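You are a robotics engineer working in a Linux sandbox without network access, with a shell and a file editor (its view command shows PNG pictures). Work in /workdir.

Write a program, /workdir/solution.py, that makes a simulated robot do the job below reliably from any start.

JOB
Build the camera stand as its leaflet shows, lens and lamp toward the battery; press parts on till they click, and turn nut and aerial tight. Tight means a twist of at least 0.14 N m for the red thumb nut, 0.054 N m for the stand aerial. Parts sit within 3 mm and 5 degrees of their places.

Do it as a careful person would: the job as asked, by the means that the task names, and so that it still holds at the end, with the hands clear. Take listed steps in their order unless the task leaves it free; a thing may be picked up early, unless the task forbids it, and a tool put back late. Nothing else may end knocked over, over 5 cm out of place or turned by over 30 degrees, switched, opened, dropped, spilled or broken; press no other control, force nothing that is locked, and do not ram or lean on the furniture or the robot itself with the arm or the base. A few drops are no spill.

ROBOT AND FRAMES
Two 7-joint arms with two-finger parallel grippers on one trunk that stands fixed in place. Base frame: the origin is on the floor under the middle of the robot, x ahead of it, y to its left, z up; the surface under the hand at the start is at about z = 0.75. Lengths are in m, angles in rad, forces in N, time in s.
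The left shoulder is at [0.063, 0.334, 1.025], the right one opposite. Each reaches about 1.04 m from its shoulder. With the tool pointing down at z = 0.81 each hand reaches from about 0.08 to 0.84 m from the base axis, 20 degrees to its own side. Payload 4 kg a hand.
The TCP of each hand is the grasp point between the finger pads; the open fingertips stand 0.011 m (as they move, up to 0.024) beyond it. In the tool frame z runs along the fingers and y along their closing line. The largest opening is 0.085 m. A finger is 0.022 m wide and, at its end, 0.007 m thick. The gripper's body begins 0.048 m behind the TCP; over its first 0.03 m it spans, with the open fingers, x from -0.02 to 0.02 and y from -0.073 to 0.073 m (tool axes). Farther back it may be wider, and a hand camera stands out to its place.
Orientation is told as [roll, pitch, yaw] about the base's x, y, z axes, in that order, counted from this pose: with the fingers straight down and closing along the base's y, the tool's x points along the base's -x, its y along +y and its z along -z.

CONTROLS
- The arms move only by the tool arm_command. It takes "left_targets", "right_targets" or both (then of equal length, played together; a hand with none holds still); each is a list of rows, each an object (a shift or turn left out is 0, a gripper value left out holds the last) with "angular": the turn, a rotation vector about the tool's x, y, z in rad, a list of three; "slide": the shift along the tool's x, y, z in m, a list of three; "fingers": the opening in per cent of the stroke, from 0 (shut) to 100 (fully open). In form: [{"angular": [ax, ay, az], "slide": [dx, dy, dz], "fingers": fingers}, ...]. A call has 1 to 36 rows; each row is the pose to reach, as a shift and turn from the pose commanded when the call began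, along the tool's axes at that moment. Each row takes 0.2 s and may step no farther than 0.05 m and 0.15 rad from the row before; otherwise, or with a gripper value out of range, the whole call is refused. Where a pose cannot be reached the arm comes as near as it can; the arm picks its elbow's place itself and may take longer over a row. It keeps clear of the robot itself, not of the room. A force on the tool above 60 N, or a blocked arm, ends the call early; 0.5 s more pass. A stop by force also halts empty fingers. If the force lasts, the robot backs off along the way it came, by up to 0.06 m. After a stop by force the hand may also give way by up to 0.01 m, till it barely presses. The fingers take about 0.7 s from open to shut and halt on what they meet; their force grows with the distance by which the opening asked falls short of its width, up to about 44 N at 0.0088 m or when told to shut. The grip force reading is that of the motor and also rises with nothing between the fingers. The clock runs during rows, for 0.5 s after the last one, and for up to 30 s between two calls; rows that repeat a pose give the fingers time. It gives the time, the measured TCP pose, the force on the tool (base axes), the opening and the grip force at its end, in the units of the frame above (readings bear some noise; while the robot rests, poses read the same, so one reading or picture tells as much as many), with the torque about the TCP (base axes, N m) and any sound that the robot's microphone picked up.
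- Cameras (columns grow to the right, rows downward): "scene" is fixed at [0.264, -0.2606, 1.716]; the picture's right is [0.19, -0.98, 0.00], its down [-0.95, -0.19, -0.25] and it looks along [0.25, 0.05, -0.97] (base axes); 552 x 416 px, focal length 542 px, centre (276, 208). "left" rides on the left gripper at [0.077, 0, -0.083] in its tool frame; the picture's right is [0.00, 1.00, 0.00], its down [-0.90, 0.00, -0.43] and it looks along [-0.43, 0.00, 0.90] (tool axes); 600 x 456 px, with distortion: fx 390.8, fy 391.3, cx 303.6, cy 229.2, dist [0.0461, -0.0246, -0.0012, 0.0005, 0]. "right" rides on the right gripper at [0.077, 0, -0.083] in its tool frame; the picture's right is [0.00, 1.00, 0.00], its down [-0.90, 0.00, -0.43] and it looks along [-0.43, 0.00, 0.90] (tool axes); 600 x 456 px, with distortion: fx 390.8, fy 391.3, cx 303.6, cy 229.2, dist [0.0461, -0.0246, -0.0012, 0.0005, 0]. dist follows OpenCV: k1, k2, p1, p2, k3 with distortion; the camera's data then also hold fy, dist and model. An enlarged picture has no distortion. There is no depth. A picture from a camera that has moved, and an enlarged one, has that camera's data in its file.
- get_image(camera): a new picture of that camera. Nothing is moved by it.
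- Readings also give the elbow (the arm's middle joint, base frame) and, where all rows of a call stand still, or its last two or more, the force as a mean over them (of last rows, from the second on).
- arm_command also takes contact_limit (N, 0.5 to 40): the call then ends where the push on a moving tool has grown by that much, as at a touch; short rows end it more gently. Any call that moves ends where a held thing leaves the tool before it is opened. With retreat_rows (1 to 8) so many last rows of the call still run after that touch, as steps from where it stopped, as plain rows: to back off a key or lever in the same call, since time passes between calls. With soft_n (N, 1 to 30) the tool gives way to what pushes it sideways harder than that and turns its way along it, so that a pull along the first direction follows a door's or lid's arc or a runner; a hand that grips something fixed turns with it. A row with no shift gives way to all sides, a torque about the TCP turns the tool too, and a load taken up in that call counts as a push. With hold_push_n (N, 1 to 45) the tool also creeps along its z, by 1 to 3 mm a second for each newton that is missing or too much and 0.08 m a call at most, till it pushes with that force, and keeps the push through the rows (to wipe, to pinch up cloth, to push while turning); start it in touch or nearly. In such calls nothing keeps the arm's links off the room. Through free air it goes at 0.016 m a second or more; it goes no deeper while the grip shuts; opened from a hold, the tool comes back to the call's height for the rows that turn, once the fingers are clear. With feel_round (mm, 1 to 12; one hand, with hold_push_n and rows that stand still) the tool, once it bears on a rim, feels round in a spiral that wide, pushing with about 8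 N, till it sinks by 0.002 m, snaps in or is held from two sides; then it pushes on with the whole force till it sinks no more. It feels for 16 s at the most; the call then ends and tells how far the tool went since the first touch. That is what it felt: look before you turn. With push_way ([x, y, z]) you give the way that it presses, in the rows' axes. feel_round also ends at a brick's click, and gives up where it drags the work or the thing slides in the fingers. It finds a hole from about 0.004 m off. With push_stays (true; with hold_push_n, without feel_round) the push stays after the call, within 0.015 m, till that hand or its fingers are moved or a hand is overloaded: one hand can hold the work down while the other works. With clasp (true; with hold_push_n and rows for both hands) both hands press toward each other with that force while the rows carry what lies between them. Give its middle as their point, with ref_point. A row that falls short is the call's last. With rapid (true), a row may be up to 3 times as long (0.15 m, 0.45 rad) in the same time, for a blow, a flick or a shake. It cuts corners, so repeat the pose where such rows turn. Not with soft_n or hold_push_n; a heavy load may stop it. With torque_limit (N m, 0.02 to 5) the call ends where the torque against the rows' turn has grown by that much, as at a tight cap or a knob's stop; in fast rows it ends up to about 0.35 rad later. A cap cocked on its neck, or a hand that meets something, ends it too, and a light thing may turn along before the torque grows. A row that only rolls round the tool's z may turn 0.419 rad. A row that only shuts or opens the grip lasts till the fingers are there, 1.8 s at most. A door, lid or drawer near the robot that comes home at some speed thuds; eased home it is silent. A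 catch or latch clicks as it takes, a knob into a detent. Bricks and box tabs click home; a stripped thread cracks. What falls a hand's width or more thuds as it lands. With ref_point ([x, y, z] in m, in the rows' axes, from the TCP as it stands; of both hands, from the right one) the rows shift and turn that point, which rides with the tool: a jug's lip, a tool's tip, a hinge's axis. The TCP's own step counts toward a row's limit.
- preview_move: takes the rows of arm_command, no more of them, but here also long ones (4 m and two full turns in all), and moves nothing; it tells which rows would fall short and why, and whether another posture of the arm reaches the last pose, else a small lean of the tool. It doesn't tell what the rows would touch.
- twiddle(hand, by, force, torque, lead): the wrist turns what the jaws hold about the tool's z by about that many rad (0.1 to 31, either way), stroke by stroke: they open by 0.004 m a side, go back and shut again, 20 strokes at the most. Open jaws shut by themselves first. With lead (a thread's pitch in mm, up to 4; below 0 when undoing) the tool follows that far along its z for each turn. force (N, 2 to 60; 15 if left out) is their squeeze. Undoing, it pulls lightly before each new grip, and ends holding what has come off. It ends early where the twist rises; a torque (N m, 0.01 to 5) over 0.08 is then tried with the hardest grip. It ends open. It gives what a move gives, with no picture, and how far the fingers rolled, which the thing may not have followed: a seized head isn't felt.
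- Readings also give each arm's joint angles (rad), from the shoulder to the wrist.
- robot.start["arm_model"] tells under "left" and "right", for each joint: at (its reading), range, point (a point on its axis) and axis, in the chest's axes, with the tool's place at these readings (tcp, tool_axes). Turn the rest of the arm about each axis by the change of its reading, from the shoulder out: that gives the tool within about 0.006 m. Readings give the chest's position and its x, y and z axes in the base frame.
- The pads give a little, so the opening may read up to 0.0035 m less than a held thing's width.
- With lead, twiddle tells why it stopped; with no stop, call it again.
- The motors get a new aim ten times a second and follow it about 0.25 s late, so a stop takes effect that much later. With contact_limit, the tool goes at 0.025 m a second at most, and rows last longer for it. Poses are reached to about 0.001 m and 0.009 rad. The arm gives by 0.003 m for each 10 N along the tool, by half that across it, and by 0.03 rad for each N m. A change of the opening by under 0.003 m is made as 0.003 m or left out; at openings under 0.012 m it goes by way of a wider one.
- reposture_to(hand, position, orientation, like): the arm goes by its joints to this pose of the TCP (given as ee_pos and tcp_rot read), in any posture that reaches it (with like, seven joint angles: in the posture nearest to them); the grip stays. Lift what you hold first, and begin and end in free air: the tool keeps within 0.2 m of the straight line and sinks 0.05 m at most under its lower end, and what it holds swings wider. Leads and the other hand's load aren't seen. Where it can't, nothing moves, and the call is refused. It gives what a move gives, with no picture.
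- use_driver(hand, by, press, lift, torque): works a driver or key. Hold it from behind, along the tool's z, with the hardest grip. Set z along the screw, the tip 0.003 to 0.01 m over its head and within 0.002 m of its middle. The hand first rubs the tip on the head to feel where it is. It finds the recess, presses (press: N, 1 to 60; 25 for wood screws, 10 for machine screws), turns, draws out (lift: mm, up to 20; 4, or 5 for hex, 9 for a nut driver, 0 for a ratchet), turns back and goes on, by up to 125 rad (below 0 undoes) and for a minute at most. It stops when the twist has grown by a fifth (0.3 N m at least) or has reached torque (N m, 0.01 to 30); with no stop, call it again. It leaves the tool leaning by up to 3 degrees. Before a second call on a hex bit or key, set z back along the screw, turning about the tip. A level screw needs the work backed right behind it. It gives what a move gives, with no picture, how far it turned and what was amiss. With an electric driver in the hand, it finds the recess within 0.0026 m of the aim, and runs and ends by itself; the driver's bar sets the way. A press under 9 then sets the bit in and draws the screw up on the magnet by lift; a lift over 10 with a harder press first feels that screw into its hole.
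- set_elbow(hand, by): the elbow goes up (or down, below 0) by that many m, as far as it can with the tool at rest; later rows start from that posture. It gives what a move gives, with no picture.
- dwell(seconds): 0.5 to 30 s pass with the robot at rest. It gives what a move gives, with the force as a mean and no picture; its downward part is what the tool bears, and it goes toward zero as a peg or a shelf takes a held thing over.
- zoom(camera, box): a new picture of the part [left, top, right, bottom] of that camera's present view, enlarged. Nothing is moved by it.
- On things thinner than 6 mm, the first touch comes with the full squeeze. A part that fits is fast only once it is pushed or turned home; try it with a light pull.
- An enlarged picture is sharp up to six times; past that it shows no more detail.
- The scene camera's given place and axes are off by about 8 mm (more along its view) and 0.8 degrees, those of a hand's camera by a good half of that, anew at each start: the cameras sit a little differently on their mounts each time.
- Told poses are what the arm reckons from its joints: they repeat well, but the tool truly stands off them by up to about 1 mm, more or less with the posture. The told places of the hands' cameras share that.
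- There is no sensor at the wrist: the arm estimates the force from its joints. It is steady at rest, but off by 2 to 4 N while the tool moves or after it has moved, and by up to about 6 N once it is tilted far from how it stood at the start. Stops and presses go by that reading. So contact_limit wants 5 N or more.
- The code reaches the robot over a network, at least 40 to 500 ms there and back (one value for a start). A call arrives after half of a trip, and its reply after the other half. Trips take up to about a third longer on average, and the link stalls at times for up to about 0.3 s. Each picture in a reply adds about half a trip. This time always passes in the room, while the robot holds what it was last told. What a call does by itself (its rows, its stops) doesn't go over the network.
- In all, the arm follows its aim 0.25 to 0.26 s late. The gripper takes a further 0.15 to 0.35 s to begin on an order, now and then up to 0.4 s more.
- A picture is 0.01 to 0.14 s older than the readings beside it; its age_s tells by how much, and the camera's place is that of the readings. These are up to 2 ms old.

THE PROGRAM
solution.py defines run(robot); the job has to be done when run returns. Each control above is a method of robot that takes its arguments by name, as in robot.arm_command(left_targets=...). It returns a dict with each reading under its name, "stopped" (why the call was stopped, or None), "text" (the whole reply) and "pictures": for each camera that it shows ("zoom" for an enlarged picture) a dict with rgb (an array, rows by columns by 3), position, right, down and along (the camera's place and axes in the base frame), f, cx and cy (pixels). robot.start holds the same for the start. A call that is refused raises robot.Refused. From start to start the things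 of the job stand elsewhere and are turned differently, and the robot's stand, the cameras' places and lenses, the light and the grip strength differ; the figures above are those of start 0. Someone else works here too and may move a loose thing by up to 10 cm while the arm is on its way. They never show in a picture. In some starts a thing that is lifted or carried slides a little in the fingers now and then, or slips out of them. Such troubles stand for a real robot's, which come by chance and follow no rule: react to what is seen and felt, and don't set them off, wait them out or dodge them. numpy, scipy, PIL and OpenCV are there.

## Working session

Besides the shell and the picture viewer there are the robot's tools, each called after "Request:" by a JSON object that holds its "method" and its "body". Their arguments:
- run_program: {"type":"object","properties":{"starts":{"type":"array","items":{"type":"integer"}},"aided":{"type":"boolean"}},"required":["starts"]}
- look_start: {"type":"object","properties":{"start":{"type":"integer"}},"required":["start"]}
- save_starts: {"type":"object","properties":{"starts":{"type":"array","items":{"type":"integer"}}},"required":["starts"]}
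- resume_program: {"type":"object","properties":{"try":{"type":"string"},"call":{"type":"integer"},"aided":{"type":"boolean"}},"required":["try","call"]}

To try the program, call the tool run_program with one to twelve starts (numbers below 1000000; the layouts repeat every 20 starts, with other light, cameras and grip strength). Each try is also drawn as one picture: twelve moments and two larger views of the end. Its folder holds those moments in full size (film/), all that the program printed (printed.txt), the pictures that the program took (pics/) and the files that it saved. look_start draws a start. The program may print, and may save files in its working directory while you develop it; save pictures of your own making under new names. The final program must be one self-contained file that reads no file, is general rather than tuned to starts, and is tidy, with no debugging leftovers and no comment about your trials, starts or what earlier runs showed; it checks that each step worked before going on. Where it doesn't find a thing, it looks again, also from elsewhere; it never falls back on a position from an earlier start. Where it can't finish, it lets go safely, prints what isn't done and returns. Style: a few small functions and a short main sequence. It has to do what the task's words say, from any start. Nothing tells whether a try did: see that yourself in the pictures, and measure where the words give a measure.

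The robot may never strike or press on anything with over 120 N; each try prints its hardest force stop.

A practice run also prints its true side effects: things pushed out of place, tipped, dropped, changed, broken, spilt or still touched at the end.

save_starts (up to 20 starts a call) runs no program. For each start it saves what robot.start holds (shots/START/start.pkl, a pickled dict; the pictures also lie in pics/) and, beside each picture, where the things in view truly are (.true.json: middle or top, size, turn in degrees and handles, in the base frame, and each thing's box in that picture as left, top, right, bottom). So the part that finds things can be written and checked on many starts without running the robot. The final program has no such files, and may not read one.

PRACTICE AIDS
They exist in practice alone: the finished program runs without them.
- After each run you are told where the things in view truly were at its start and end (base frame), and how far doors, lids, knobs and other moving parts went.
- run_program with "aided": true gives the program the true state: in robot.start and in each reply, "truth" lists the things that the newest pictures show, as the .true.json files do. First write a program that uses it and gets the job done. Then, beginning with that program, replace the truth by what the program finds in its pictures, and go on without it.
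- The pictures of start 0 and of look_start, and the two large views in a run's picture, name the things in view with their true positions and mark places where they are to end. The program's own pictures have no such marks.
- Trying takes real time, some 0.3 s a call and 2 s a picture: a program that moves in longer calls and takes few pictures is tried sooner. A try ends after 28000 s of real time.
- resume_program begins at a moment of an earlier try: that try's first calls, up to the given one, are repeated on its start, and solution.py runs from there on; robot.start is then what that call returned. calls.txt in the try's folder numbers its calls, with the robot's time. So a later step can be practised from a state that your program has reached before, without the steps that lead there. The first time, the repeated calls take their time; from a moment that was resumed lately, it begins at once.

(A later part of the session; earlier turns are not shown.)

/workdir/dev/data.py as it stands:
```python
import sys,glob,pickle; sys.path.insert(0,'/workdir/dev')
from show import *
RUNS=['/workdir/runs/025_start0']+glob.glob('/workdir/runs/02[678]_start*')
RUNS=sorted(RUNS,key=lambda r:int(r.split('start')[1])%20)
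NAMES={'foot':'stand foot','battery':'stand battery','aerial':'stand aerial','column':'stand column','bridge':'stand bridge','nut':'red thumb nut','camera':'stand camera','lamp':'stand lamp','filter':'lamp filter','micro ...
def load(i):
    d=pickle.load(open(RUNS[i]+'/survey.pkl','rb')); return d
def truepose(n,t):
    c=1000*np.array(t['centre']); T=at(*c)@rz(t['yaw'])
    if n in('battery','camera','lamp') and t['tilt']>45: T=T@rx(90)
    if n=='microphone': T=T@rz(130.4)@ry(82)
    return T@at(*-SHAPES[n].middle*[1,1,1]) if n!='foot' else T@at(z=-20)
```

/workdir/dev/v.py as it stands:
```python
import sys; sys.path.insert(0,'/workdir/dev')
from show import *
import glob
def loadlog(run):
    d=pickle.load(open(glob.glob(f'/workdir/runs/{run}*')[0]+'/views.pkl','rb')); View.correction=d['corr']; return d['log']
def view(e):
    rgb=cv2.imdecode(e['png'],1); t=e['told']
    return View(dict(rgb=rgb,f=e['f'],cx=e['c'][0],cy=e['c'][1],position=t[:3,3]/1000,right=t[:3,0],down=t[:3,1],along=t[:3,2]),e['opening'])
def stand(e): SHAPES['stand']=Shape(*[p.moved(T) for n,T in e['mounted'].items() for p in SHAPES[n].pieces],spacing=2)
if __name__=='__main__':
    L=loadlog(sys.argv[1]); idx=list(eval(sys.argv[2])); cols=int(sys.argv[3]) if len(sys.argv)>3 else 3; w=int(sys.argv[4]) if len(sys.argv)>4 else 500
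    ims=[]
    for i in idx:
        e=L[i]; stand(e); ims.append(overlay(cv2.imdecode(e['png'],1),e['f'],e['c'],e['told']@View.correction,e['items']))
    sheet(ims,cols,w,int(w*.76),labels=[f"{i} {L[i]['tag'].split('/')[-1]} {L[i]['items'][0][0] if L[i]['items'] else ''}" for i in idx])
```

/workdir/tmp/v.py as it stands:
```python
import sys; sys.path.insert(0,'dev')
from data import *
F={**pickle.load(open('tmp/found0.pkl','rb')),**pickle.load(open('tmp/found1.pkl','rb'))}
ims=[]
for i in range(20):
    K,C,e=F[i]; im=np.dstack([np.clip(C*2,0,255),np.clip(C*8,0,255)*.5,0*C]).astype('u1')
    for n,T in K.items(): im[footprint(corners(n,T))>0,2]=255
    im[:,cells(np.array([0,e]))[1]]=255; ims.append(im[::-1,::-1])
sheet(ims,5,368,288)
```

Request:
{"method": "run_program", "body": {"starts": [16,17,18,19,2,9,12,13], "aided": true}}

```text
start 16: the program ran to its end; ended at 1979 s after 728 calls; force stops 0; side effects: none; picture: runs/047_start16/film.png
truly, at the start (base frame, m): stand foot middle [0.391, -0.453, 0.77], turned 161.0 degrees; stand bridge middle [0.347, -0.143, 0.759], turned -73.0 degrees; lamp filter middle [0.615, -0.075, 0.781], turned 0.0 degrees; stand battery middle [0.527, -0.312, 0.758], turned -178.0 degrees; stand aerial middle [0.555, -0.075, 0.791], turned -90.0 degrees; stand column middle [0.705, -0.41, 0.805], turned -73.0 degrees; red thumb nut middle [0.543, -0.145, 0.757], turned 151.0 degrees; stand camera middle [0.622, -0.161, 0.768], turned -12.0 degrees; stand lamp middle [0.501, -0.219, 0.766], turned -88.0 degrees; plug-in microphone middle [0.423, -0.166, 0.758], turned -67.0 degrees; thumb nut middle [0.46, 0.05, 0.757], turned -90.0 degrees; contact board middle [0.605, 0.05, 0.754], turned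 0.0 degrees; battery cell middle [0.69, 0.119, 0.786], turned -90.0 degrees; battery cell middle [0.69, 0.152, 0.786], turned -90.0 degrees; pack base middle [0.565, 0.2, 0.8], turned -90.0 degrees; battery cell middle [0.69, 0.184, 0.786], turned -90.0 degrees
truly, at the end (base frame, m): stand foot middle [0.382, -0.449, 0.77], turned 162.0 degrees; stand bridge middle [0.376, -0.468, 0.865], turned 161.0 degrees; lamp filter middle [0.326, -0.435, 0.904], turned -20.0 degrees; stand battery middle [0.393, -0.415, 0.794], turned 161.0 degrees; stand aerial middle [0.338, -0.397, 0.808], turned -116.0 degrees; stand column middle [0.376, -0.468, 0.825], turned 162.0 degrees; red thumb nut middle [0.376, -0.468, 0.872], turned 150.0 degrees; stand camera middle [0.432, -0.484, 0.889], turned 161.0 degrees; stand lamp middle [0.323, -0.444, 0.891], turned 161.0 degrees; plug-in microphone middle [0.431, -0.487, 0.929], turned 112.0 degrees; cell spacer middle [0.605, 0.35, 0.755], turned 0.0 degrees; pack cover middle [0.48, 0.2, 0.754], turned -90.0 degrees; pack base middle [0.565, 0.2, 0.8], turned -90.0 degrees
Trouble: the aerial did not come down on the table.
Trouble: the aerial did not come down on the table.
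Trouble: the aerial did not come down on the table.
Trouble: the aerial did not come down on the table.
Trouble: the aerial did not come down on the table.
Trouble: the aerial did not come down on the table.
Trouble: the aerial did not go into its seat.
Trouble: the camera is not where it was.
Trouble: the arm was stopped (stopped in row 10 (right hand): the arm was blocked (upper arm on something outside); the commanded 
Trouble: the filter is not where it was.
Trouble: the filter is not where it was.
Trouble: the filter is not where it was.
The camera stand is built.
END t 1978.5 elbow 62 calls 494 pics 252 real 3308

start 17: the program ran to its end; ended at 1030 s after 357 calls; force stops 0; side effects: none; picture: runs/047_start17/film.png
truly, at the start (base frame, m): stand foot middle [0.478, -0.266, 0.77], turned -91.0 degrees; stand bridge middle [0.581, -0.317, 0.759], turned -87.0 degrees; lamp filter middle [0.615, -0.075, 0.781], turned 0.0 degrees; stand battery middle [0.687, -0.347, 0.758], turned -104.0 degrees; stand aerial middle [0.555, -0.075, 0.791], turned -90.0 degrees; stand column middle [0.588, -0.435, 0.805], turned -87.0 degrees; red thumb nut middle [0.641, -0.219, 0.757], turned 64.0 degrees; stand camera middle [0.379, -0.032, 0.768], turned -20.0 degrees; stand lamp middle [0.696, -0.126, 0.766], turned 71.0 degrees; plug-in microphone middle [0.587, -0.144, 0.758], turned -48.0 degrees; thumb nut middle [0.46, 0.05, 0.757], turned -90.0 degrees; battery cell middle [0.69, 0.119, 0.786], turned -90.0 degrees; contact board middle [0.605, 0.05, 0.754], turned 0.0 degrees; battery cell middle [0.69, 0.152, 0.786], turned -90.0 degrees; pack base middle [0.565, 0.2, 0.8], turned -90.0 degrees; battery cell middle [0.69,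 0.184, 0.786], turned -90.0 degrees
truly, at the end (base frame, m): stand foot middle [0.478, -0.267, 0.77], turned -91.0 degrees; stand bridge middle [0.498, -0.268, 0.865], turned -91.0 degrees; lamp filter middle [0.482, -0.325, 0.904], turned -92.0 degrees; stand battery middle [0.442, -0.267, 0.794], turned -91.0 degrees; stand aerial middle [0.441, -0.324, 0.808], turned -71.0 degrees; stand column middle [0.498, -0.267, 0.825], turned -91.0 degrees; red thumb nut middle [0.498, -0.267, 0.872], turned 68.0 degrees; stand camera middle [0.496, -0.21, 0.889], turned -90.0 degrees; stand lamp middle [0.492, -0.326, 0.891], turned -92.0 degrees; plug-in microphone middle [0.499, -0.21, 0.929], turned -100.0 degrees; cell spacer middle [0.605, 0.35, 0.755], turned 0.0 degrees; pack cover middle [0.48, 0.2, 0.754], turned -90.0 degrees; pack base middle [0.565, 0.2, 0.8], turned -90.0 degrees
The camera stand is built.
END t 1029.6 elbow 232 calls 271 pics 87 real 1507

start 18: the program ran to its end; ended at 984 s after 370 calls; force stops 0; side effects: none; picture: runs/047_start18/film.png
truly, at the start (base frame, m): stand foot middle [0.431, -0.33, 0.77], turned -112.0 degrees; stand bridge middle [0.497, -0.519, 0.759], turned -1.0 degrees; lamp filter middle [0.615, -0.075, 0.781], turned 0.0 degrees; stand battery middle [0.625, -0.412, 0.758], turned 77.0 degrees; stand aerial middle [0.555, -0.075, 0.791], turned -90.0 degrees; stand column middle [0.561, -0.337, 0.805], turned -56.0 degrees; red thumb nut middle [0.576, -0.212, 0.757], turned 19.0 degrees; stand camera middle [0.397, -0.142, 0.768], turned -104.0 degrees; stand lamp middle [0.662, -0.502, 0.766], turned 32.0 degrees; plug-in microphone middle [0.543, -0.018, 0.758],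 turned -69.0 degrees; thumb nut middle [0.46, 0.05, 0.757], turned -90.0 degrees; pack cover middle [0.48, 0.2, 0.754], turned -90.0 degrees; contact board middle [0.605, 0.05, 0.754], turned 0.0 degrees; pack base middle [0.565, 0.2, 0.8], turned -90.0 degrees; battery cell middle [0.69, 0.12, 0.786], turned -90.0 degrees; battery cell middle [0.69, 0.152, 0.786], turned -90.0 degrees
truly, at the end (base frame, m): stand foot middle [0.43, -0.33, 0.77], turned -113.0 degrees; stand bridge middle [0.449, -0.338, 0.865], turned -113.0 degrees; lamp filter middle [0.413, -0.385, 0.904], turned -114.0 degrees; stand battery middle [0.397, -0.316, 0.794], turned -113.0 degrees; stand aerial middle [0.374, -0.369, 0.808], turned -70.0 degrees; stand column middle [0.449, -0.338, 0.825], turned -114.0 degrees; red thumb nut middle [0.449, -0.338, 0.872], turned 30.0 degrees; stand camera middle [0.469, -0.283, 0.889], turned -113.0 degrees; stand lamp middle [0.422, -0.39, 0.891], turned -115.0 degrees; plug-in microphone middle [0.472, -0.285, 0.929], turned -75.0 degrees; cell spacer middle [0.605, 0.35, 0.755], turned 0.0 degrees; pack cover middle [0.48, 0.2, 0.754], turned -90.0 degrees; pack base middle [0.565, 0.2, 0.8], turned -90.0 degrees
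The camera stand is built.
END t 983.6 elbow 232 calls 282 pics 89 real 1440

start 19: the program ran to its end; ended at 1701 s after 659 calls; force stops 0; side effects: none; picture: runs/047_start19/film.png
truly, at the start (base frame, m): stand foot middle [0.43, -0.251, 0.77], turned 24.0 degrees; stand bridge middle [0.659, -0.18, 0.759], turned -114.0 degrees; lamp filter middle [0.615, -0.075, 0.781], turned 0.0 degrees; stand battery middle [0.389, -0.096, 0.758], turned -167.0 degrees; stand aerial middle [0.555, -0.075, 0.791], turned -90.0 degrees; stand column middle [0.513, -0.467, 0.805], turned -128.0 degrees; red thumb nut middle [0.631, -0.01, 0.757], turned -151.0 degrees; stand camera middle [0.539, -0.392, 0.768], turned -86.0 degrees; stand lamp middle [0.674, -0.317, 0.766], turned -87.0 degrees; plug-in microphone middle [0.349, -0.066, 0.758], turned 148.0 degrees; thumb nut middle [0.46, 0.05, 0.757], turned -90.0 degrees; pack cover middle [0.48, 0.2, 0.754], turned -90.0 degrees; contact board middle [0.605, 0.05, 0.754], turned 0.0 degrees; pack base middle [0.565, 0.2, 0.8], turned -90.0 degrees; battery cell middle [0.69, 0.119, 0.786], turned -90.0 degrees; battery cell middle [0.69, 0.152, 0.786], turned -90.0 degrees
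truly, at the end (base frame, m): stand foot middle [0.429, -0.25, 0.77], turned 24.0 degrees; stand bridge middle [0.42, -0.231, 0.865], turned 23.0 degrees; lamp filter middle [0.48, -0.222, 0.904], turned 22.0 degrees; stand battery middle [0.443, -0.282, 0.794], turned 24.0 degrees; stand aerial middle [0.496, -0.258, 0.808], turned -55.0 degrees; stand column middle [0.42, -0.231, 0.825], turned 24.0 degrees; red thumb nut middle [0.42, -0.231, 0.872], turned -139.0 degrees; stand camera middle [0.368, -0.257, 0.889], turned 24.0 degrees; stand lamp middle [0.475, -0.213, 0.891], turned 22.0 degrees; plug-in microphone middle [0.367, -0.254, 0.929], turned 109.0 degrees; cell spacer middle [0.605, 0.35, 0.755], turned 0.0 degrees; pack cover middle [0.48, 0.2, 0.754], turned -90.0 degrees; pack base middle [0.565, 0.2, 0.8], turned -90.0 degrees
Trouble: the aerial did not come down on the table.
Trouble: the aerial did not come down on the table.
Trouble: the aerial did not come down on the table.
Trouble: the arm was stopped (stopped in row 4 (right hand): the held thing left the tool; the commanded pose is now the measured 
Trouble: the arm was stopped (stopped in row 6 (right hand): the held thing left the tool; the commanded pose is now the measured 
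Trouble: the camera is not where it was.
Trouble: the arm was stopped (stopped in row 6 (right hand): the held thing left the tool; the commanded pose is now the measured 
The camera stand is built.
END t 1701.2 elbow 82 calls 481 pics 183 real 2782

start 2: the program ran to its end; ended at 1018 s after 361 calls; force stops 0; side effects: none; picture: runs/047_start2/film.png
truly, at the start (base frame, m): stand foot middle [0.616, -0.393, 0.77], turned -177.0 degrees; stand bridge middle [0.581, -0.569, 0.759], turned -88.0 degrees; lamp filter middle [0.615, -0.175, 0.781], turned 0.0 degrees; stand battery middle [0.335, -0.441, 0.758], turned 37.0 degrees; stand aerial middle [0.555, -0.175, 0.791], turned -90.0 degrees; stand column middle [0.712, -0.488, 0.805], turned -74.0 degrees; red thumb nut middle [0.466, -0.246, 0.757], turned -1.0 degrees; stand camera middle [0.688, -0.122, 0.768], turned 46.0 degrees; stand lamp middle [0.346, -0.266, 0.766], turned -85.0 degrees; plug-in microphone middle [0.436, -0.466, 0.758], turned -39.0 degrees; thumb nut middle [0.46, -0.05, 0.757], turned -90.0 degrees; pack cover middle [0.48, 0.1, 0.754], turned -90.0 degrees; pack base middle [0.565, 0.1, 0.8], turned -90.0 degrees; contact board middle [0.605, -0.05, 0.754], turned 0.0 degrees; battery cell middle [0.69, 0.019, 0.786], turned -90.0 degrees; battery cell middle [0.69, 0.052, 0.786], turned -90.0 degrees
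truly, at the end (base frame, m): stand foot middle [0.615, -0.393, 0.77], turned -176.0 degrees; stand bridge middle [0.616, -0.414, 0.865], turned -176.0 degrees; lamp filter middle [0.558, -0.403, 0.904], turned -176.0 degrees; stand battery middle [0.612, -0.358, 0.794], turned -177.0 degrees; stand aerial middle [0.554, -0.361, 0.808], turned -71.0 degrees; stand column middle [0.616, -0.413, 0.825], turned -177.0 degrees; red thumb nut middle [0.616, -0.413, 0.872], turned -9.0 degrees; stand camera middle [0.674, -0.406, 0.889], turned -177.0 degrees; stand lamp middle [0.558, -0.413, 0.891], turned -176.0 degrees; plug-in microphone middle [0.674, -0.41, 0.929], turned -121.0 degrees; cell spacer middle [0.605, 0.25, 0.755], turned 0.0 degrees
The camera stand is built.
END t 1018.0 elbow 259 calls 275 pics 87 real 1521

start 9: the program ran to its end; ended at 2211 s after 666 calls; force stops 0; side effects: none; picture: runs/047_start9/film.png
truly, at the start (base frame, m): stand foot middle [0.475, -0.292, 0.77], turned 167.0 degrees; stand bridge middle [0.556, -0.443, 0.759], turned 169.0 degrees; lamp filter middle [0.615, -0.125, 0.781], turned 0.0 degrees; stand battery middle [0.426, -0.578, 0.758], turned 171.0 degrees; stand aerial middle [0.555, -0.125, 0.791], turned -90.0 degrees; stand column middle [0.605, -0.506, 0.805], turned -119.0 degrees; red thumb nut middle [0.645, -0.382, 0.757], turned 9.0 degrees; stand camera middle [0.442, -0.075, 0.768], turned 154.0 degrees; stand lamp middle [0.365, -0.437, 0.766], turned -124.0 degrees; plug-in microphone middle [0.661, -0.074, 0.758], turned 121.0 degrees; cell spacer middle [0.605, 0.3, 0.755], turned 0.0 degrees; battery cell middle [0.69, 0.231, 0.786], turned -90.0 degrees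; battery cell middle [0.69, 0.198, 0.786], turned -90.0 degrees; pack base middle [0.565, 0.15, 0.8], turned -90.0 degrees; pack cover middle [0.48, 0.15, 0.754], turned -90.0 degrees; battery cell middle [0.69, 0.166, 0.786], turned -90.0 degrees
truly, at the end (base frame, m): stand foot middle [0.475, -0.292, 0.77], turned 168.0 degrees; stand bridge middle [0.47, -0.311, 0.865], turned 168.0 degrees; lamp filter middle [0.416, -0.286, 0.904], turned 169.0 degrees; stand battery middle [0.483, -0.257, 0.794], turned 167.0 degrees; stand aerial middle [0.426, -0.245, 0.808], turned -112.0 degrees; stand column middle [0.471, -0.312, 0.825], turned 168.0 degrees; red thumb nut middle [0.471, -0.312, 0.872], turned 149.0 degrees; stand camera middle [0.528, -0.32, 0.889], turned 168.0 degrees; stand lamp middle [0.414, -0.296, 0.891], turned 170.0 degrees; plug-in microphone middle [0.527, -0.323, 0.929], turned 143.0 degrees; cell spacer middle [0.605, 0.3, 0.755], turned 0.0 degrees
Trouble: the battery is not where it was.
Trouble: the arm was stopped (stopped in row 5 (right hand): the held thing left the tool; the commanded pose is now the measured 
Trouble: the arm was stopped (stopped in row 18 (right hand): the held thing left the tool; the commanded pose is now the measured
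The camera does not click on this shoe, so the bridge has to be turned round.
Trouble: the arm was stopped (stopped in row 4 (right hand): the held thing left the tool; the commanded pose is now the measured 
Trouble: the arm was stopped (stopped in row 5 (right hand): the held thing left the tool; the commanded pose is now the measured 
The camera stand is built.
END t 2211.3 elbow 147 calls 490 pics 181 real 3517

start 12: the program ran to its end; ended at 1608 s after 456 calls; force stops 0; side effects: none; picture: runs/047_start12/film.png
truly, at the start (base frame, m): stand foot middle [0.455, -0.263, 0.77], turned -119.0 degrees; stand bridge middle [0.479, -0.56, 0.759], turned 12.0 degrees; lamp filter middle [0.615, -0.075, 0.781], turned 0.0 degrees; stand battery middle [0.504, -0.471, 0.758], turned 123.0 degrees; stand aerial middle [0.555, -0.075, 0.791], turned -90.0 degrees; stand column middle [0.61, -0.388, 0.805], turned -79.0 degrees; red thumb nut middle [0.37, -0.104, 0.757], turned 103.0 degrees; stand camera middle [0.402, 0.004, 0.768], turned 6.0 degrees; stand lamp middle [0.593, -0.159, 0.766], turned 53.0 degrees; plug-in microphone middle [0.632, -0.31, 0.758], turned -165.0 degrees; thumb nut middle [0.46, 0.05, 0.757], turned -90.0 degrees; contact board middle [0.605, 0.05, 0.754], turned 0.0 degrees; battery cell middle [0.69, 0.119, 0.786], turned -90.0 degrees; battery cell middle [0.69, 0.152, 0.786], turned -90.0 degrees; pack base middle [0.565, 0.2, 0.8], turned -90.0 degrees; battery cell middle [0.69, 0.184, 0.786], turned -90.0 degrees
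truly, at the end (base frame, m): stand foot middle [0.455, -0.264, 0.77], turned -119.0 degrees; stand bridge middle [0.472, -0.273, 0.865], turned -119.0 degrees; lamp filter middle [0.432, -0.317, 0.904], turned -119.0 degrees; stand battery middle [0.423, -0.246, 0.794], turned -119.0 degrees; stand aerial middle [0.395, -0.297, 0.808], turned -37.0 degrees; stand column middle [0.472, -0.273, 0.825], turned -119.0 degrees; red thumb nut middle [0.472, -0.273, 0.872], turned 104.0 degrees; stand camera middle [0.497, -0.221, 0.889], turned -119.0 degrees; stand lamp middle [0.441, -0.322, 0.891], turned -119.0 degrees; plug-in microphone middle [0.5, -0.222, 0.929], turned -79.0 degrees; cell spacer middle [0.605, 0.35, 0.755], turned 0.0 degrees; pack cover middle [0.48, 0.2, 0.754], turned -90.0 degrees; pack base middle [0.565, 0.2, 0.8], turned -90.0 degrees
The camera does not click on this shoe, so the bridge has to be turned round.
The camera stand is built.
END t 1608.1 elbow 159 calls 347 pics 110 real 2362

start 13: the program ran to its end; ended at 1079 s after 361 calls; force stops 0; side effects: none; picture: runs/047_start13/film.png
truly, at the start (base frame, m): stand foot middle [0.346, -0.044, 0.77], turned -110.0 degrees; stand bridge middle [0.587, -0.24, 0.759], turned -70.0 degrees; lamp filter middle [0.615, -0.075, 0.781], turned 0.0 degrees; stand battery middle [0.615, -0.389, 0.758], turned -65.0 degrees; stand aerial middle [0.555, -0.075, 0.791], turned -90.0 degrees; stand column middle [0.499, -0.322, 0.805], turned -81.0 degrees; red thumb nut middle [0.402, -0.309, 0.757], turned 76.0 degrees; stand camera middle [0.69, -0.194, 0.768], turned 38.0 degrees; stand lamp middle [0.422, -0.488, 0.766], turned -57.0 degrees;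 plug-in microphone middle [0.428, -0.193, 0.759], turned -28.0 degrees; thumb nut middle [0.46, 0.05, 0.757], turned -90.0 degrees; pack cover middle [0.48, 0.2, 0.754], turned -90.0 degrees; contact board middle [0.605, 0.05, 0.754], turned 0.0 degrees; pack base middle [0.565, 0.2, 0.8], turned -90.0 degrees; battery cell middle [0.69, 0.119, 0.786], turned -90.0 degrees; battery cell middle [0.69, 0.152, 0.786], turned -90.0 degrees
truly, at the end (base frame, m): stand foot middle [0.346, -0.044, 0.77], turned -110.0 degrees; stand bridge middle [0.365, -0.051, 0.865], turned -109.0 degrees; lamp filter middle [0.332, -0.101, 0.904], turned -109.0 degrees; stand battery middle [0.312, -0.031, 0.795], turned -110.0 degrees; stand aerial middle [0.292, -0.086, 0.808], turned -85.0 degrees; stand column middle [0.365, -0.051, 0.825], turned -110.0 degrees; red thumb nut middle [0.365, -0.051, 0.872], turned 78.0 degrees; stand camera middle [0.381, 0.005, 0.889], turned -108.0 degrees; stand lamp middle [0.342, -0.104, 0.891], turned -109.0 degrees; plug-in microphone middle [0.384, 0.004, 0.929], turned -50.0 degrees; cell spacer middle [0.605, 0.35, 0.755], turned 0.0 degrees; pack cover middle [0.48, 0.2, 0.754], turned -90.0 degrees; pack base middle [0.565, 0.2, 0.8], turned -90.0 degrees
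The camera stand is built.
END t 1078.7 elbow 116 calls 276 pics 86 real 1570
```

```bash
cd /workdir; cat dev/l.sh; grep -n "aerial\|Trouble\|elbow\|survey" runs/047_start16/log.txt | cut -c1-230 | head -90
```

```text
#!/bin/bash
# usage: l.sh RUN [width] : compact log
sed -e 's/commanded pose now.*line,.\{0,3\}//' -e 's/check_grip\/check_grip/cg/' -e 's/true-err/e/' -e 's/fasten\///' -e 's/push_till_click\///' -e "s/{'hold_push_n': \([0-9]*\)}/\1N/" -e 's/  */ /g' -e 's/\[ /[/g' -e 's/ \]/]/g' /workdir/runs/$1*/log.txt | cut -c1-${2:-170}
2:   see#0 take_stock/survey/calibrate stand [-0.3 -0.  -0. ] [ 0. -0.  0.] 0.61 true-err [-0.8 -0.8 -0. ] 
3:   see#1 take_stock/survey/calibrate stand [-0. -0. -0.] [ 0. -0.  0.] 0.79 true-err [-0.8 -0.8 -0. ] 
4:   see#2 take_stock/survey/check_seat/seated battery [0.2 0.9 2.3] [ 0.3 -0.6 -0.6] 0.29 true-err [-125.7 -108.3   38.3] 
5:   see#3 take_stock/survey/check_seat/seated aerial [1.9 0.  4.1] [-0.5 -0.9  0. ] 0.17 true-err [-209.8 -325.9   20.4] 
6:   see#4 take_stock/survey/check_seat/seated column [-0.7 -1.  -7.8] [-2.8  0.7  4.1] 0.24 true-err [-321.8  -64.4   11.6] 
7:  survey t66 # [5] wall -692.5 missing [] moved {} off {'microphone': 4, 'aerial': 4}
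27:   inspect#21 aerial 1 [0.81, 0.8, 0.78, 0.78] [ 3.6 11.9] up [0. 0. 1.]
28:== aerial t185 MOUNT price 2.9 grip 13/31 *0 slant 0 0 [554.5 -75.5 754. ] -> [ 346.7 -400.8  770. ]
29:   see#22 take/sight aerial [-0.7  0.5  0. ] [ 0.   0.  13.3] 0.82 true-err [0.  0.3 0.3] 
31:   see#24 insert/check_grip/check_grip aerial [-0.1 -1.6 -2.4] [-17.8  -0.1   0. ] 0.83 true-err [ 9.7 -3.2 -5. ] apart 18.9
34:== aerial t202 move price 8.3 grip 13/31 *0 slant 0 18 [ 344.7 -399.6  800.5] -> [ 520. -360.  750.]
36:   see#25 put_down/check_grip/check_grip aerial [ 0.   2.5 12. ] [-1.4 -0.1  0. ] 0.7 true-err [  7.9 -11.7  10.7] apart 1.3
39:== aerial t209 move price 7.6 grip 13/31 *0 slant 18 19 [ 521.4 -361.8  797.3] -> [ 520. -360.  750.]
41:   see#26 put_down/check_grip/check_grip aerial [ 0.2 -6.7  6.1] [-13.8   0.    0. ] 0.83 true-err [  8.6 -13.3  16.7] apart 9.3
44:== aerial t215 move price 7.7 grip 13/31 *0 slant 19 33 [ 517.2 -354.7  791.4] -> [ 520. -360.  750.]
46:   see#27 put_down/check_grip/check_grip aerial [ 0.3 -0.2  1.4] [-0.4  0.1 -0. ] 0.84 true-err [  6.2 -10.   20.6] apart 0.4
48:Trouble: the aerial did not come down on the table.
50:   see#28 take_stock/survey/check_seat/seated column [ 0.2  2.1 -4.7] [ 0.1 -1.1  1.9] 0.24 true-err [-321.3  -64.9   14.8] 
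51:  survey t263 # [29] wall -692.5 missing [] moved {} off {'microphone': 4}
53:== aerial t263 move price 9.6 grip 13/31 *0 slant 0 33 [ 490.3 -273.5 1046.1] -> [ 460. -340.  750.]
54:   see#39 put_down/check_grip/check_grip aerial [ 0.3 -0.   4.5] [-0.3  0.1 -0. ] 0.75 true-err [-6.1 -9.6 23.8] apart 0.6
56:Trouble: the aerial did not come down on the table.
58:   see#40 take_stock/survey/check_seat/seated column [ 0.9 -0.4 -7.2] [-3.  -0.   4.6] 0.28 true-err [-323.   -64.7   12.2] 
59:  survey t337 # [41] wall -692.5 missing [] moved {} off {'microphone': 4}
61:== aerial t337 move price 12.6 grip 13/31 *0 slant 0 33 [ 473.2 -281.2 1046.4] -> [ 500. -360.  750.]
62:   see#51 put_down/check_grip/check_grip aerial [0.2 0.4 2.5] [-0.2  0.1 -0. ] 0.8 true-err [ -6.4 -10.9  20.8] apart 0.8
64:Trouble: the aerial did not come down on the table.
66:   see#52 take_stock/survey/check_seat/seated column [ 0.6  0.  -6.6] [-2.8  0.6  4.2] 0.23 true-err [-323.2  -64.9   12.8] 
67:  survey t408 # [53] wall -692.5 missing [] moved {} off {'microphone': 4}
69:== aerial t408 move price 17.6 grip 13/31 *0 slant 0 33 [ 491.1 -270.3 1046.3] -> [ 460. -340.  750.]
70:   see#63 put_down/check_grip/check_grip aerial [0.3 0.2 7.5] [-0.3  0.1 -0. ] 0.78 true-err [ -6.8 -10.8  26.5] apart 0.9
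72:Trouble: the aerial did not come down on the table.
74:   see#64 take_stock/survey/check_seat/seated column [ 0.3  0.9 -8.4] [-1.2 -0.3  4.8] 0.25 true-err [-322.   -64.4   11.1] 
75:  survey t483 # [65] wall -692.5 missing [] moved {} off {'microphone': 4}
77:== aerial t483 move price 24.6 grip 13/31 *0 slant 0 33 [ 489.7 -261.7 1046.6] -> [ 460. -340.  750.]
78:   see#75 put_down/check_grip/check_grip aerial [ 0.5  0.1 -1.6] [-0.5  0.2 -0. ] 0.83 true-err [ -6.8 -10.9  17.1] apart 1.2
80:Trouble: the aerial did not come down on the table.
82:   see#76 take_stock/survey/check_seat/seated column [ 0.7 -0.2 -7.2] [-2.7  0.4  3.5] 0.27 true-err [-323.1  -64.8   12.2] 
83:  survey t558 # [77] wall -692.5 missing [] moved {} off {'microphone': 4}
85:== aerial t558 move price 33.6 grip 13/31 *0 slant 0 33 [ 488.3 -280.1 1046.4] -> [ 460. -340.  750.]
86:   see#87 put_down/check_grip/check_grip aerial [0.1 3.2 2.5] [ 6.7  0.1 -0. ] 0.8 true-err [ -6.1 -10.1  21.4] apart 5.7
89:Trouble: the aerial did not come down on the table.
91:   see#88 take_stock/survey/check_seat/seated column [-0.4  0.  -1.9] [-2.9 -0.6  1.9] 0.27 true-err [-321.3  -65.7   17.5] 
92:  survey t633 # [89] wall -692.5 missing [] moved {} off {'microphone': 4}
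94:== aerial t633 move price 8.6 grip 13/31 *0 slant 0 26 [ 487.5 -274.6 1047. ] -> [ 460. -340.  750.]
96:   see#99 put_down/check_grip/check_grip aerial [-0.6  9.7 -3.3] [37.8  0.  -0. ] 0.97 true-err [-0.1 -2.   8.6] apart 33.4
99:== aerial t665 MOUNT price 1.5 grip 13/31 *0 slant 26 -12 [ 453.1 -347.8  781.1] -> [ 346.5 -401.2  770. ]
101:   see#101 insert/check_grip/check_grip aerial [ 0.1 -3.5 -4.2] [ 4.1 -0.1 -0. ] 0.94 true-err [ 0.9 -0.1  1.4] apart 1.2
104:Trouble: the aerial did not go into its seat.
106:   see#102 take_stock/survey/check_seat/seated column [ -0.4   0.7 -10.7] [-2.1 -1.  -1.2] 0.28 true-err [-328.4  -61.9    8.7] 
107:  survey t727 # [103] wall -692.5 missing [] moved {'stand': array([9.8, 3. ])} off {'microphone': 4}
109:== aerial t727 MOUNT price 3.4 grip 13/31 *0 slant 0 -12 [ 479.3 -285.1 1037.9] -> [ 335.5 -399.3  770. ]
111:   see#114 insert/check_grip/check_grip aerial [  0.1 -10.3  -4.8] [-9.3 -0.1  0. ] 0.9 true-err [0.7 0.6 0.6] apart 6.5
114:== aerial t760 MOUNT price 1.6 grip 13/31 *0 slant -12 -2 [ 325.7 -396.8  797.7] -> [ 336.4 -398.5  770. ]
116:   see#116 insert/check_grip/check_grip aerial [-0.2  0.   0.6] [-0.7 -0.   0. ] 0.9 true-err [1.8 0.2 1.5] apart 0.4
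123:   see#118 fasten/sight aerial [-0.1 -0.3  0. ] [ 0.   0.  10.8] 0.88 true-err [ 0.5 -0.1 -0.6] 
166:Trouble: the camera is not where it was.
168:   see#139 take_stock/survey/check_seat/seated camera [-2.8 -0.  -2.3] [-3.   2.4  1.4] 0.43 true-err [-263.7 -312.7  113.3] 
169:   see#140 take_stock/survey/check_seat/seated lamp [ 2.3  5.  -5.7] [ 7.6 -0.3 -1.3] 0.37 true-err [-182.2 -227.9  118.3] 
170:  survey t1231 # [141] wall -692.5 missing [] moved {'camera': array([71.7, 12.2])} off {'microphone': 4}
179:   !elbow 62 [ 606.8 -262.5  832.7] [-0.9  1.1 -1.   1.8 -0.2  0.3  1.7]
182:Trouble: the arm was stopped (stopped in row 10 (right hand): the arm was blocked (upper arm on something outside); the commanded pose is now the measured one).
185:   !travel take_stock/survey/look_from [ 348.7 -476.1 1080. ] [0.5 0.2] q [  6.2   7.5  20.8  17.4  -6.5  17.8 -17. ] model [  8.4   1.7  14.9  17.2  -1.7  14.1 -24.6]
186:   see#154 take_stock/survey/check_seat/seated camera [-2.8 -0.4 -2.8] [-3.4  0.9  0.1] 0.44 true-err [-204.2 -264.9  112.8] 
187:   see#155 take_stock/survey/check_seat/seated lamp [-0.9  4.9 -5.8] [ 7.5  1.6 -0.2] 0.39 true-err [-180.1 -228.6  118.3] 
188:  survey t1352 # [156] wall -692.5 missing [] moved {} off {'microphone': 4}
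245:Trouble: the filter is not where it was.
247:   see#190 take_stock/survey/check_seat/seated filter [ 0.3  0.6 -9.8] [-0.4  0.4  3.7] 0.56 true-err [-289.5 -360.7  112.7] 
248:   see#191 take_stock/survey/check_seat/seated microphone [0.6 0.2 0.3] [-0.7  0.5 -0.3] 0.23 true-err [   7.4 -321.8  171.6] 
249:  survey t1629 # [192] wall -692.5 missing [] moved {'filter': array([ 24.7, 119.9])} off {'microphone': 4}
256:Trouble: the filter is not where it was.
258:   see#206 take_stock/survey/check_seat/seated filter [-0.4 -1.1 -7.7] [ 0.1 -0.5  0.6] 0.55 true-err [-288.1 -359.1  114.7] 
259:   see#207 take_stock/survey/check_seat/seated microphone [ 1.8 -2.9  4.7] [-0.5  0.  -0. ] 0.22 true-err [   7.2 -318.3  176. ] 
260:  survey t1732 # [208] wall -692.5 missing [] moved {'filter': array([ 27.9, 119.7])} off {'microphone': 4}
267:Trouble: the filter is not where it was.
269:   see#222 take_stock/survey/check_seat/seated filter [-4.1  1.1 -8.6] [1.4 1.5 2.9] 0.71 true-err [-285.9 -361.4  113.9] 
270:   see#223 take_stock/survey/check_seat/seated microphone [ 1.5 -1.2  2.8] [ 0.6  2.8 -0.3] 0.24 true-err [   5.9 -318.8  174.1] 
271:  survey t1836 # [224] wall -692.5 missing [] moved {'filter': array([ 27.5, 120. ])} off {'microphone': 4}
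304:END t 1978.5 elbow 62 calls 494 pics 252 real 3308
305:   foot [0. 0. 0.] -0.0   battery [0. 0. 0.] -0.0   aerial [-0.1 -0.3  0. ] -0.0   column [ 0.1 -0.2  0. ] -0.0   bridge [ 0.  -0.5 -0. ] -1.0   nut [-0.6 -0.3  0. ] -0.0   camera [-0.2  1.2  0. ] -0.5   lamp [-0.4 -1.3 -0. ] 
307:TRUE aerial [-0.1  0.1  0.6] 82.0 0
```

```bash
cd /workdir && dev/l.sh 047_start16 200 | sed -n '28,62p;94,123p'; echo; dev/l.sh 047_start19 200 | grep -n "aerial\|elbow\|t[0-9]* put_down" | head -50; python3 dev/v.py 047_start16 "[24,25,26,27,39,99]" 3 500
```

```text
== aerial t185 MOUNT price 2.9 grip 13/31 *0 slant 0 0 [554.5 -75.5 754.] -> [346.7 -400.8 770.]
 see#22 take/sight aerial [-0.7 0.5 0.] [0. 0. 13.3] 0.82 e [0. 0.3 0.3] 
 see#23 insert foot [-0.6 -0.2 0.] [0. -0. -0.2] 0.97 e [-0.1 -0.3 0.] 
 see#24 insert/cg aerial [-0.1 -1.6 -2.4] [-17.8 -0.1 0.] 0.83 e [9.7 -3.2 -5.] apart 18.9
 SLID [-1.6 -0.1 2.4] [-0.1 -17.8 -0.] found 0.72 0.83 False
-- mark 5 t202.7 real 353
== aerial t202 move price 8.3 grip 13/31 *0 slant 0 18 [344.7 -399.6 800.5] -> [520. -360. 750.]
 !travel put_down [512.7 -347.9 835.7] [0.6 0.3] q [6.9 6.6 7.9 19.7 -3.5 5.5 -8.1] model [1.7 5.6 0. 19.4 5.3 6. -16.5]
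 see#25 put_down/cg aerial [0. 2.5 12.] [-1.4 -0.1 0.] 0.7 e [7.9 -11.7 10.7] apart 1.3
 SLID [6. 0. -10.7] [-0.1 -1.4 -0.] found 0.7 0.8 False
-- mark 6 t209.1 real 366
== aerial t209 move price 7.6 grip 13/31 *0 slant 18 19 [521.4 -361.8 797.3] -> [520. -360. 750.]
 !travel put_down [511. -344.9 823.3] [0.8 0.2] q [7.2 6.9 7.9 19.9 -3.5 4.9 -8.4] model [-1.2 6.2 -4.5 19.6 9.4 7.4 -20.5]
 see#26 put_down/cg aerial [0.2 -6.7 6.1] [-13.8 0. 0.] 0.83 e [8.6 -13.3 16.7] apart 9.3
 SLID [-4.3 0.2 -8.] [0. -13.8 0.] found 0.7 0.83 False
-- mark 7 t215.7 real 378
== aerial t215 move price 7.7 grip 13/31 *0 slant 19 33 [517.2 -354.7 791.4] -> [520. -360. 750.]
 !travel put_down [510.9 -344.2 813.7] [0.6 0.1] q [9.7 8.5 9.5 20.8 -3.3 3.3 -10.3] model [3.6 6.6 -0. 20.4 11. 6.5 -23.7]
 see#27 put_down/cg aerial [0.3 -0.2 1.4] [-0.4 0.1 -0.] 0.84 e [6.2 -10. 20.6] apart 0.4
 t224 put_down/feel z 16.6 F [-0.2 -3.3 -0.9] w 12.4 row 3: touch 
Trouble: the aerial did not come down on the table.
-- mark 8 t224.9 real 393
 see#28 take_stock/survey/check_seat/seated column [0.2 2.1 -4.7] [0.1 -1.1 1.9] 0.24 e [-321.3 -64.9 14.8] 
 survey t263 # [29] wall -692.5 missing [] moved {} off {'microphone': 4}
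-- mark 9 t263.3 real 480
== aerial t263 move price 9.6 grip 13/31 *0 slant 0 33 [490.3 -273.5 1046.1] -> [460. -340. 750.]
 see#39 put_down/cg aerial [0.3 -0. 4.5] [-0.3 0.1 -0.] 0.75 e [-6.1 -9.6 23.8] apart 0.6
 t298 put_down/feel z 15.4 F [0.7 -2.6 -0.6] w 12.4 row 3: touch 
Trouble: the aerial did not come down on the table.
-- mark 10 t299.9 real 528
 see#40 take_stock/survey/check_seat/seated column [0.9 -0.4 -7.2] [-3. -0. 4.6] 0.28 e [-323. -64.7 12.2] 
 survey t337 # [41] wall -692.5 missing [] moved {} off {'microphone': 4}
-- mark 11 t337.2 real 612
== aerial t337 move price 12.6 grip 13/31 *0 slant 0 33 [473.2 -281.2 1046.4] -> [500. -360. 750.]
 see#51 put_down/cg aerial [0.2 0.4 2.5] [-0.2 0.1 -0.] 0.8 e [-6.4 -10.9 20.8] apart 0.8
== aerial t633 move price 8.6 grip 13/31 *0 slant 0 26 [487.5 -274.6 1047.] -> [460. -340. 750.]
 !travel put_down [469.2 -324.4 813.4] [2.4 0.5] q [4.8 7.8 3.7 16.9 1. 10.2 -23.4] model [4.9 7.9 3.7 16.7 1. 10.3 -23.5]
 see#99 put_down/cg aerial [-0.6 9.7 -3.3] [37.8 0. -0.] 0.97 e [-0.1 -2. 8.6] apart 33.4
 SLID [7.3 -0.6 7.3] [0.1 37.8 -0.] found 0.72 0.97 False
-- mark 20 t665.6 real 1217
== aerial t665 MOUNT price 1.5 grip 13/31 *0 slant 26 -12 [453.1 -347.8 781.1] -> [346.5 -401.2 770.]
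 see#100 insert foot [-0.4 -0.7 0.] [0. -0. -0.2] 0.86 e [-0.4 -0.2 0.] 
 see#101 insert/cg aerial [0.1 -3.5 -4.2] [4.1 -0.1 -0.] 0.94 e [0.9 -0.1 1.4] apart 1.2
 t678 insert/feel [-0.1 -0.5 14.1] F [1. 1.2 -0.4] w 12.4 row 3: touch 
 t687 insert/push {'hold_push_n': 10, 'feel_round': 3} [-5.1 1.2 8.4] F [1.5 0.7 -2.7] w 12.4 row 8: it sank and bears again, or is held from two sides 
Trouble: the aerial did not go into its seat.
-- mark 21 t688.0 real 1258
 see#102 take_stock/survey/check_seat/seated column [-0.4 0.7 -10.7] [-2.1 -1. -1.2] 0.28 e [-328.4 -61.9 8.7] 
 survey t727 # [103] wall -692.5 missing [] moved {'stand': array([9.8, 3.])} off {'microphone': 4}
-- mark 22 t727.8 real 1356
== aerial t727 MOUNT price 3.4 grip 13/31 *0 slant 0 -12 [479.3 -285.1 1037.9] -> [335.5 -399.3 770.]
 see#113 insert foot [-0.7 -0.9 0.] [0. -0. -0.1] 0.92 e [0.3 -0. 0.] 
 see#114 insert/cg aerial [0.1 -10.3 -4.8] [-9.3 -0.1 0.] 0.9 e [0.7 0.6 0.6] apart 6.5
 SLID [-9.2 0.1 6.8] [-0.1 -9.3 0.] found 0.66 0.9 False
-- mark 23 t760.7 real 1401
== aerial t760 MOUNT price 1.6 grip 13/31 *0 slant -12 -2 [325.7 -396.8 797.7] -> [336.4 -398.5 770.]
 see#115 insert foot [-0.1 -0. 0.] [0. -0. 0.1] 0.91 e [0.5 -0.1 0.] 
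 see#116 insert/cg aerial [-0.2 0. 0.6] [-0.7 -0. 0.] 0.9 e [1.8 0.2 1.5] apart 0.4
 t767 insert/feel [-0.5 -0. 3.8] F [-0.5 -0.8 -1.7] w 12.4 row 7: touch 
-- mark 24 t767.7 real 1415
 t833 screw/twiddle {'torque': 0.11} [1. -1. 0.9] F [1.5 -1. -1.2] w 18.9 16.581 
 t858 screw/twiddle {'torque': 0.11} [0.3 1.5 0.6] F [-0.6 -0.8 -2.3] w 18.9 2.094 the twist at the wrist rose to the torque asked for 
 t869 screw/twiddle {'torque': 0.11} [0.2 1.3 0.6] F [0.6 -2. -1.5] w 18.9 0.035 the twist at the wrist rose to the torque asked for 
 see#117 sight foot [-0.1 0.6 -0.] [0. -0. 0.1] 0.85 e [0.4 -0.6 0.] 
 see#118 sight aerial [-0.1 -0.3 0.] [0. 0. 10.8] 0.88 e [0.5 -0.1 -0.6] 

5: see#3 take_stock/survey/check_seat/seated aerial [1.1 4.5 -1.3] [3.2 -1.6 -0.2] 0.17 e [-58.4 -181.9 15.] 
12: !elbow 82 [560. -197.9 822.] [-0.8 1.2 -1. 1.6 -0.1 0.8 1.8]
15: t129 put_down/move z 34.4 F [1.7 1.4 -1.5] w 39.9 
16: t132 put_down/feel z 0.4 F [0.2 1.1 -0.2] w 39.9 row 10: touch 
27: inspect#21 aerial 1 [0.86, 0.84, 0.72, 0.64] [0.4 2.4] up [0. 0. 1.]
28:== aerial t174 MOUNT price 1.2 grip 13/31 *0 slant 0 0 [554.4 -74.1 754.] -> [496.9 -259.1 770.]
29: see#22 take/sight aerial [0. 0.6 0.] [0. -0. 11.6] 0.82 e [0. 1. 0.3] 
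31: see#24 insert/cg aerial [-0.8 1.1 15.1] [-30.9 -0. 0.] 0.91 e [18.5 9.9 9.4] apart 19.9
34:== aerial t189 move price 7.3 grip 13/31 *0 slant 0 31 [497.8 -258.9 817.4] -> [560. -180. 750.]
35: see#25 put_down/cg aerial [0.4 0.6 0.1] [-0.4 0. -0.] 0.95 e [-7. 12. 19.7] apart 1.3
37: t201 put_down/feel z 15.4 F [2.3 1.6 0.3] w 12.5 row 5: touch 
38:Trouble: the aerial did not come down on the table.
43:== aerial t246 move price 7.7 grip 13/31 *0 slant 0 31 [489.9 -274.8 1043.7] -> [560. -180. 750.]
44: see#37 put_down/cg aerial [0. 1.1 -1.4] [0. -0. -0.] 0.86 e [-7.5 13. 17.8] apart 1.3
46: t285 put_down/feel z 13.9 F [1.9 0.2 -0.8] w 12.5 row 3: touch 
47:Trouble: the aerial did not come down on the table.
52:== aerial t330 move price 7.7 grip 13/31 *0 slant 0 31 [471.8 -282.1 1042.6] -> [560. -180. 750.]
53: see#49 put_down/cg aerial [-0.1 0.8 -0.3] [1.7 -0.1 0.] 0.88 e [-7.5 13.2 18.9] apart 1.4
55: t370 put_down/feel z 14.2 F [1.3 0.8 -0.2] w 12.5 row 4: touch 
56:Trouble: the aerial did not come down on the table.
63: see#50 take_stock/survey/check_seat/seated aerial [-2.4 2.9 2.8] [1.5 1.6 0.] 0.17 e [117.2 188.4 54.1] 
67: inspect#62 aerial 3 [0.66, 0.65, 0.6, 0.58] [0.6 11.2] up [-1. 0.2 -0.]
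68:== aerial t462 move price 14.4 grip 13/31 *0 slant 0 0 [383.8 -408.7 756.1] -> [560. -142.7 756.3]
69: see#63 take/sight aerial [-0. 0.3 0.1] [-0.3 0. -0.] 0.87 e [0.9 0.2 -0.1] 
71: see#64 put_down/cg aerial [-0.4 0.6 0.1] [-0.1 0.5 0.] 0.87 e [0.9 1.2 -0.6] apart 0.7
72: t492 put_down/feel z -0.5 F [2.7 0.1 -0.9] w 12.5 row 11: touch 
74:== aerial t494 move price 7.8 grip 13/31 *0 slant -35 55 [560. -142.7 756.3] -> [580. -300. 750.]
75: see#65 take/sight aerial [-0. -0.1 0.1] [0.1 -0. 0.] 0.89 e [-0.1 0.9 0.3] 
76: see#66 put_down/cg aerial [-0.6 0.6 2.2] [-0.1 -0.2 0.] 0.87 e [0.2 1.6 1.8] apart 0.8
77: t520 put_down/feel z 0.0 F [6.3 -1.1 -1.6] w 12.2 row 11: touch 
79:== aerial t523 MOUNT price 0.6 grip 13/31 *0 slant 0 0 [580. -300. 750.] -> [497.2 -258.9 770.]
80: see#67 take/sight aerial [-0.2 -0.1 -0.] [0. -0. -14.4] 0.92 e [-0.1 1.2 -0.7] 
82: see#69 insert/cg aerial [-0.1 -0.7 -1.8] [-1.1 -0.7 0.] 0.87 e [0.4 1.1 -1.2] apart 2.3
90: see#71 sight aerial [0.1 -0.1 -0.] [-0. 0. -9.1] 0.88 e [0.7 0.4 -0.6] 
147: t1107 put_down/feel z 0.3 F [1.7 -0.6 -0.1] w 42.2 row 11: touch 
159: t1150 put_down/feel z 5.3 F [2.6 -1.5 -0.1] w 42.2 row 8: touch 
173: t1245 put_down/feel z -0.1 F [2.1 -1.5 -1.] w 42.2 row 11: touch 
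179: t1272 put_down/feel z 0.9 F [5.5 -0.6 0.7] w 42.2 row 10: touch 
203: t1365 put_down/feel z 0.5 F [3.3 -1.6 -2.7] w 50.2 row 11: touch 
221: t1495 put_down/feel z 0.3 F [1.6 -0.6 -1.4] w 52.1 row 11: touch 
226: t1526 put_down/feel z 0.7 F [0.8 -0.3 -0.5] w 50.2 row 10: touch 
279:END t 1701.2 elbow 82 calls 481 pics 183 real 2782
280: foot [0. 0. 0.] -0.0 battery [0. 0. 0.] -0.0 aerial [0.1 -0.1 -0.] -0.0 column [-0.4 0.3 -0.] -0.0 bridge [0.1 -0.2 -0.] -1.8 nut [-0.1 0.1 0.] -0.0 camera [-0. 1.6 0.] -0.5 lamp [0.1 -1. 0.] -1.5 fi
282:TRUE aerial [-0. 1.4 0.6] -79.0 0
```

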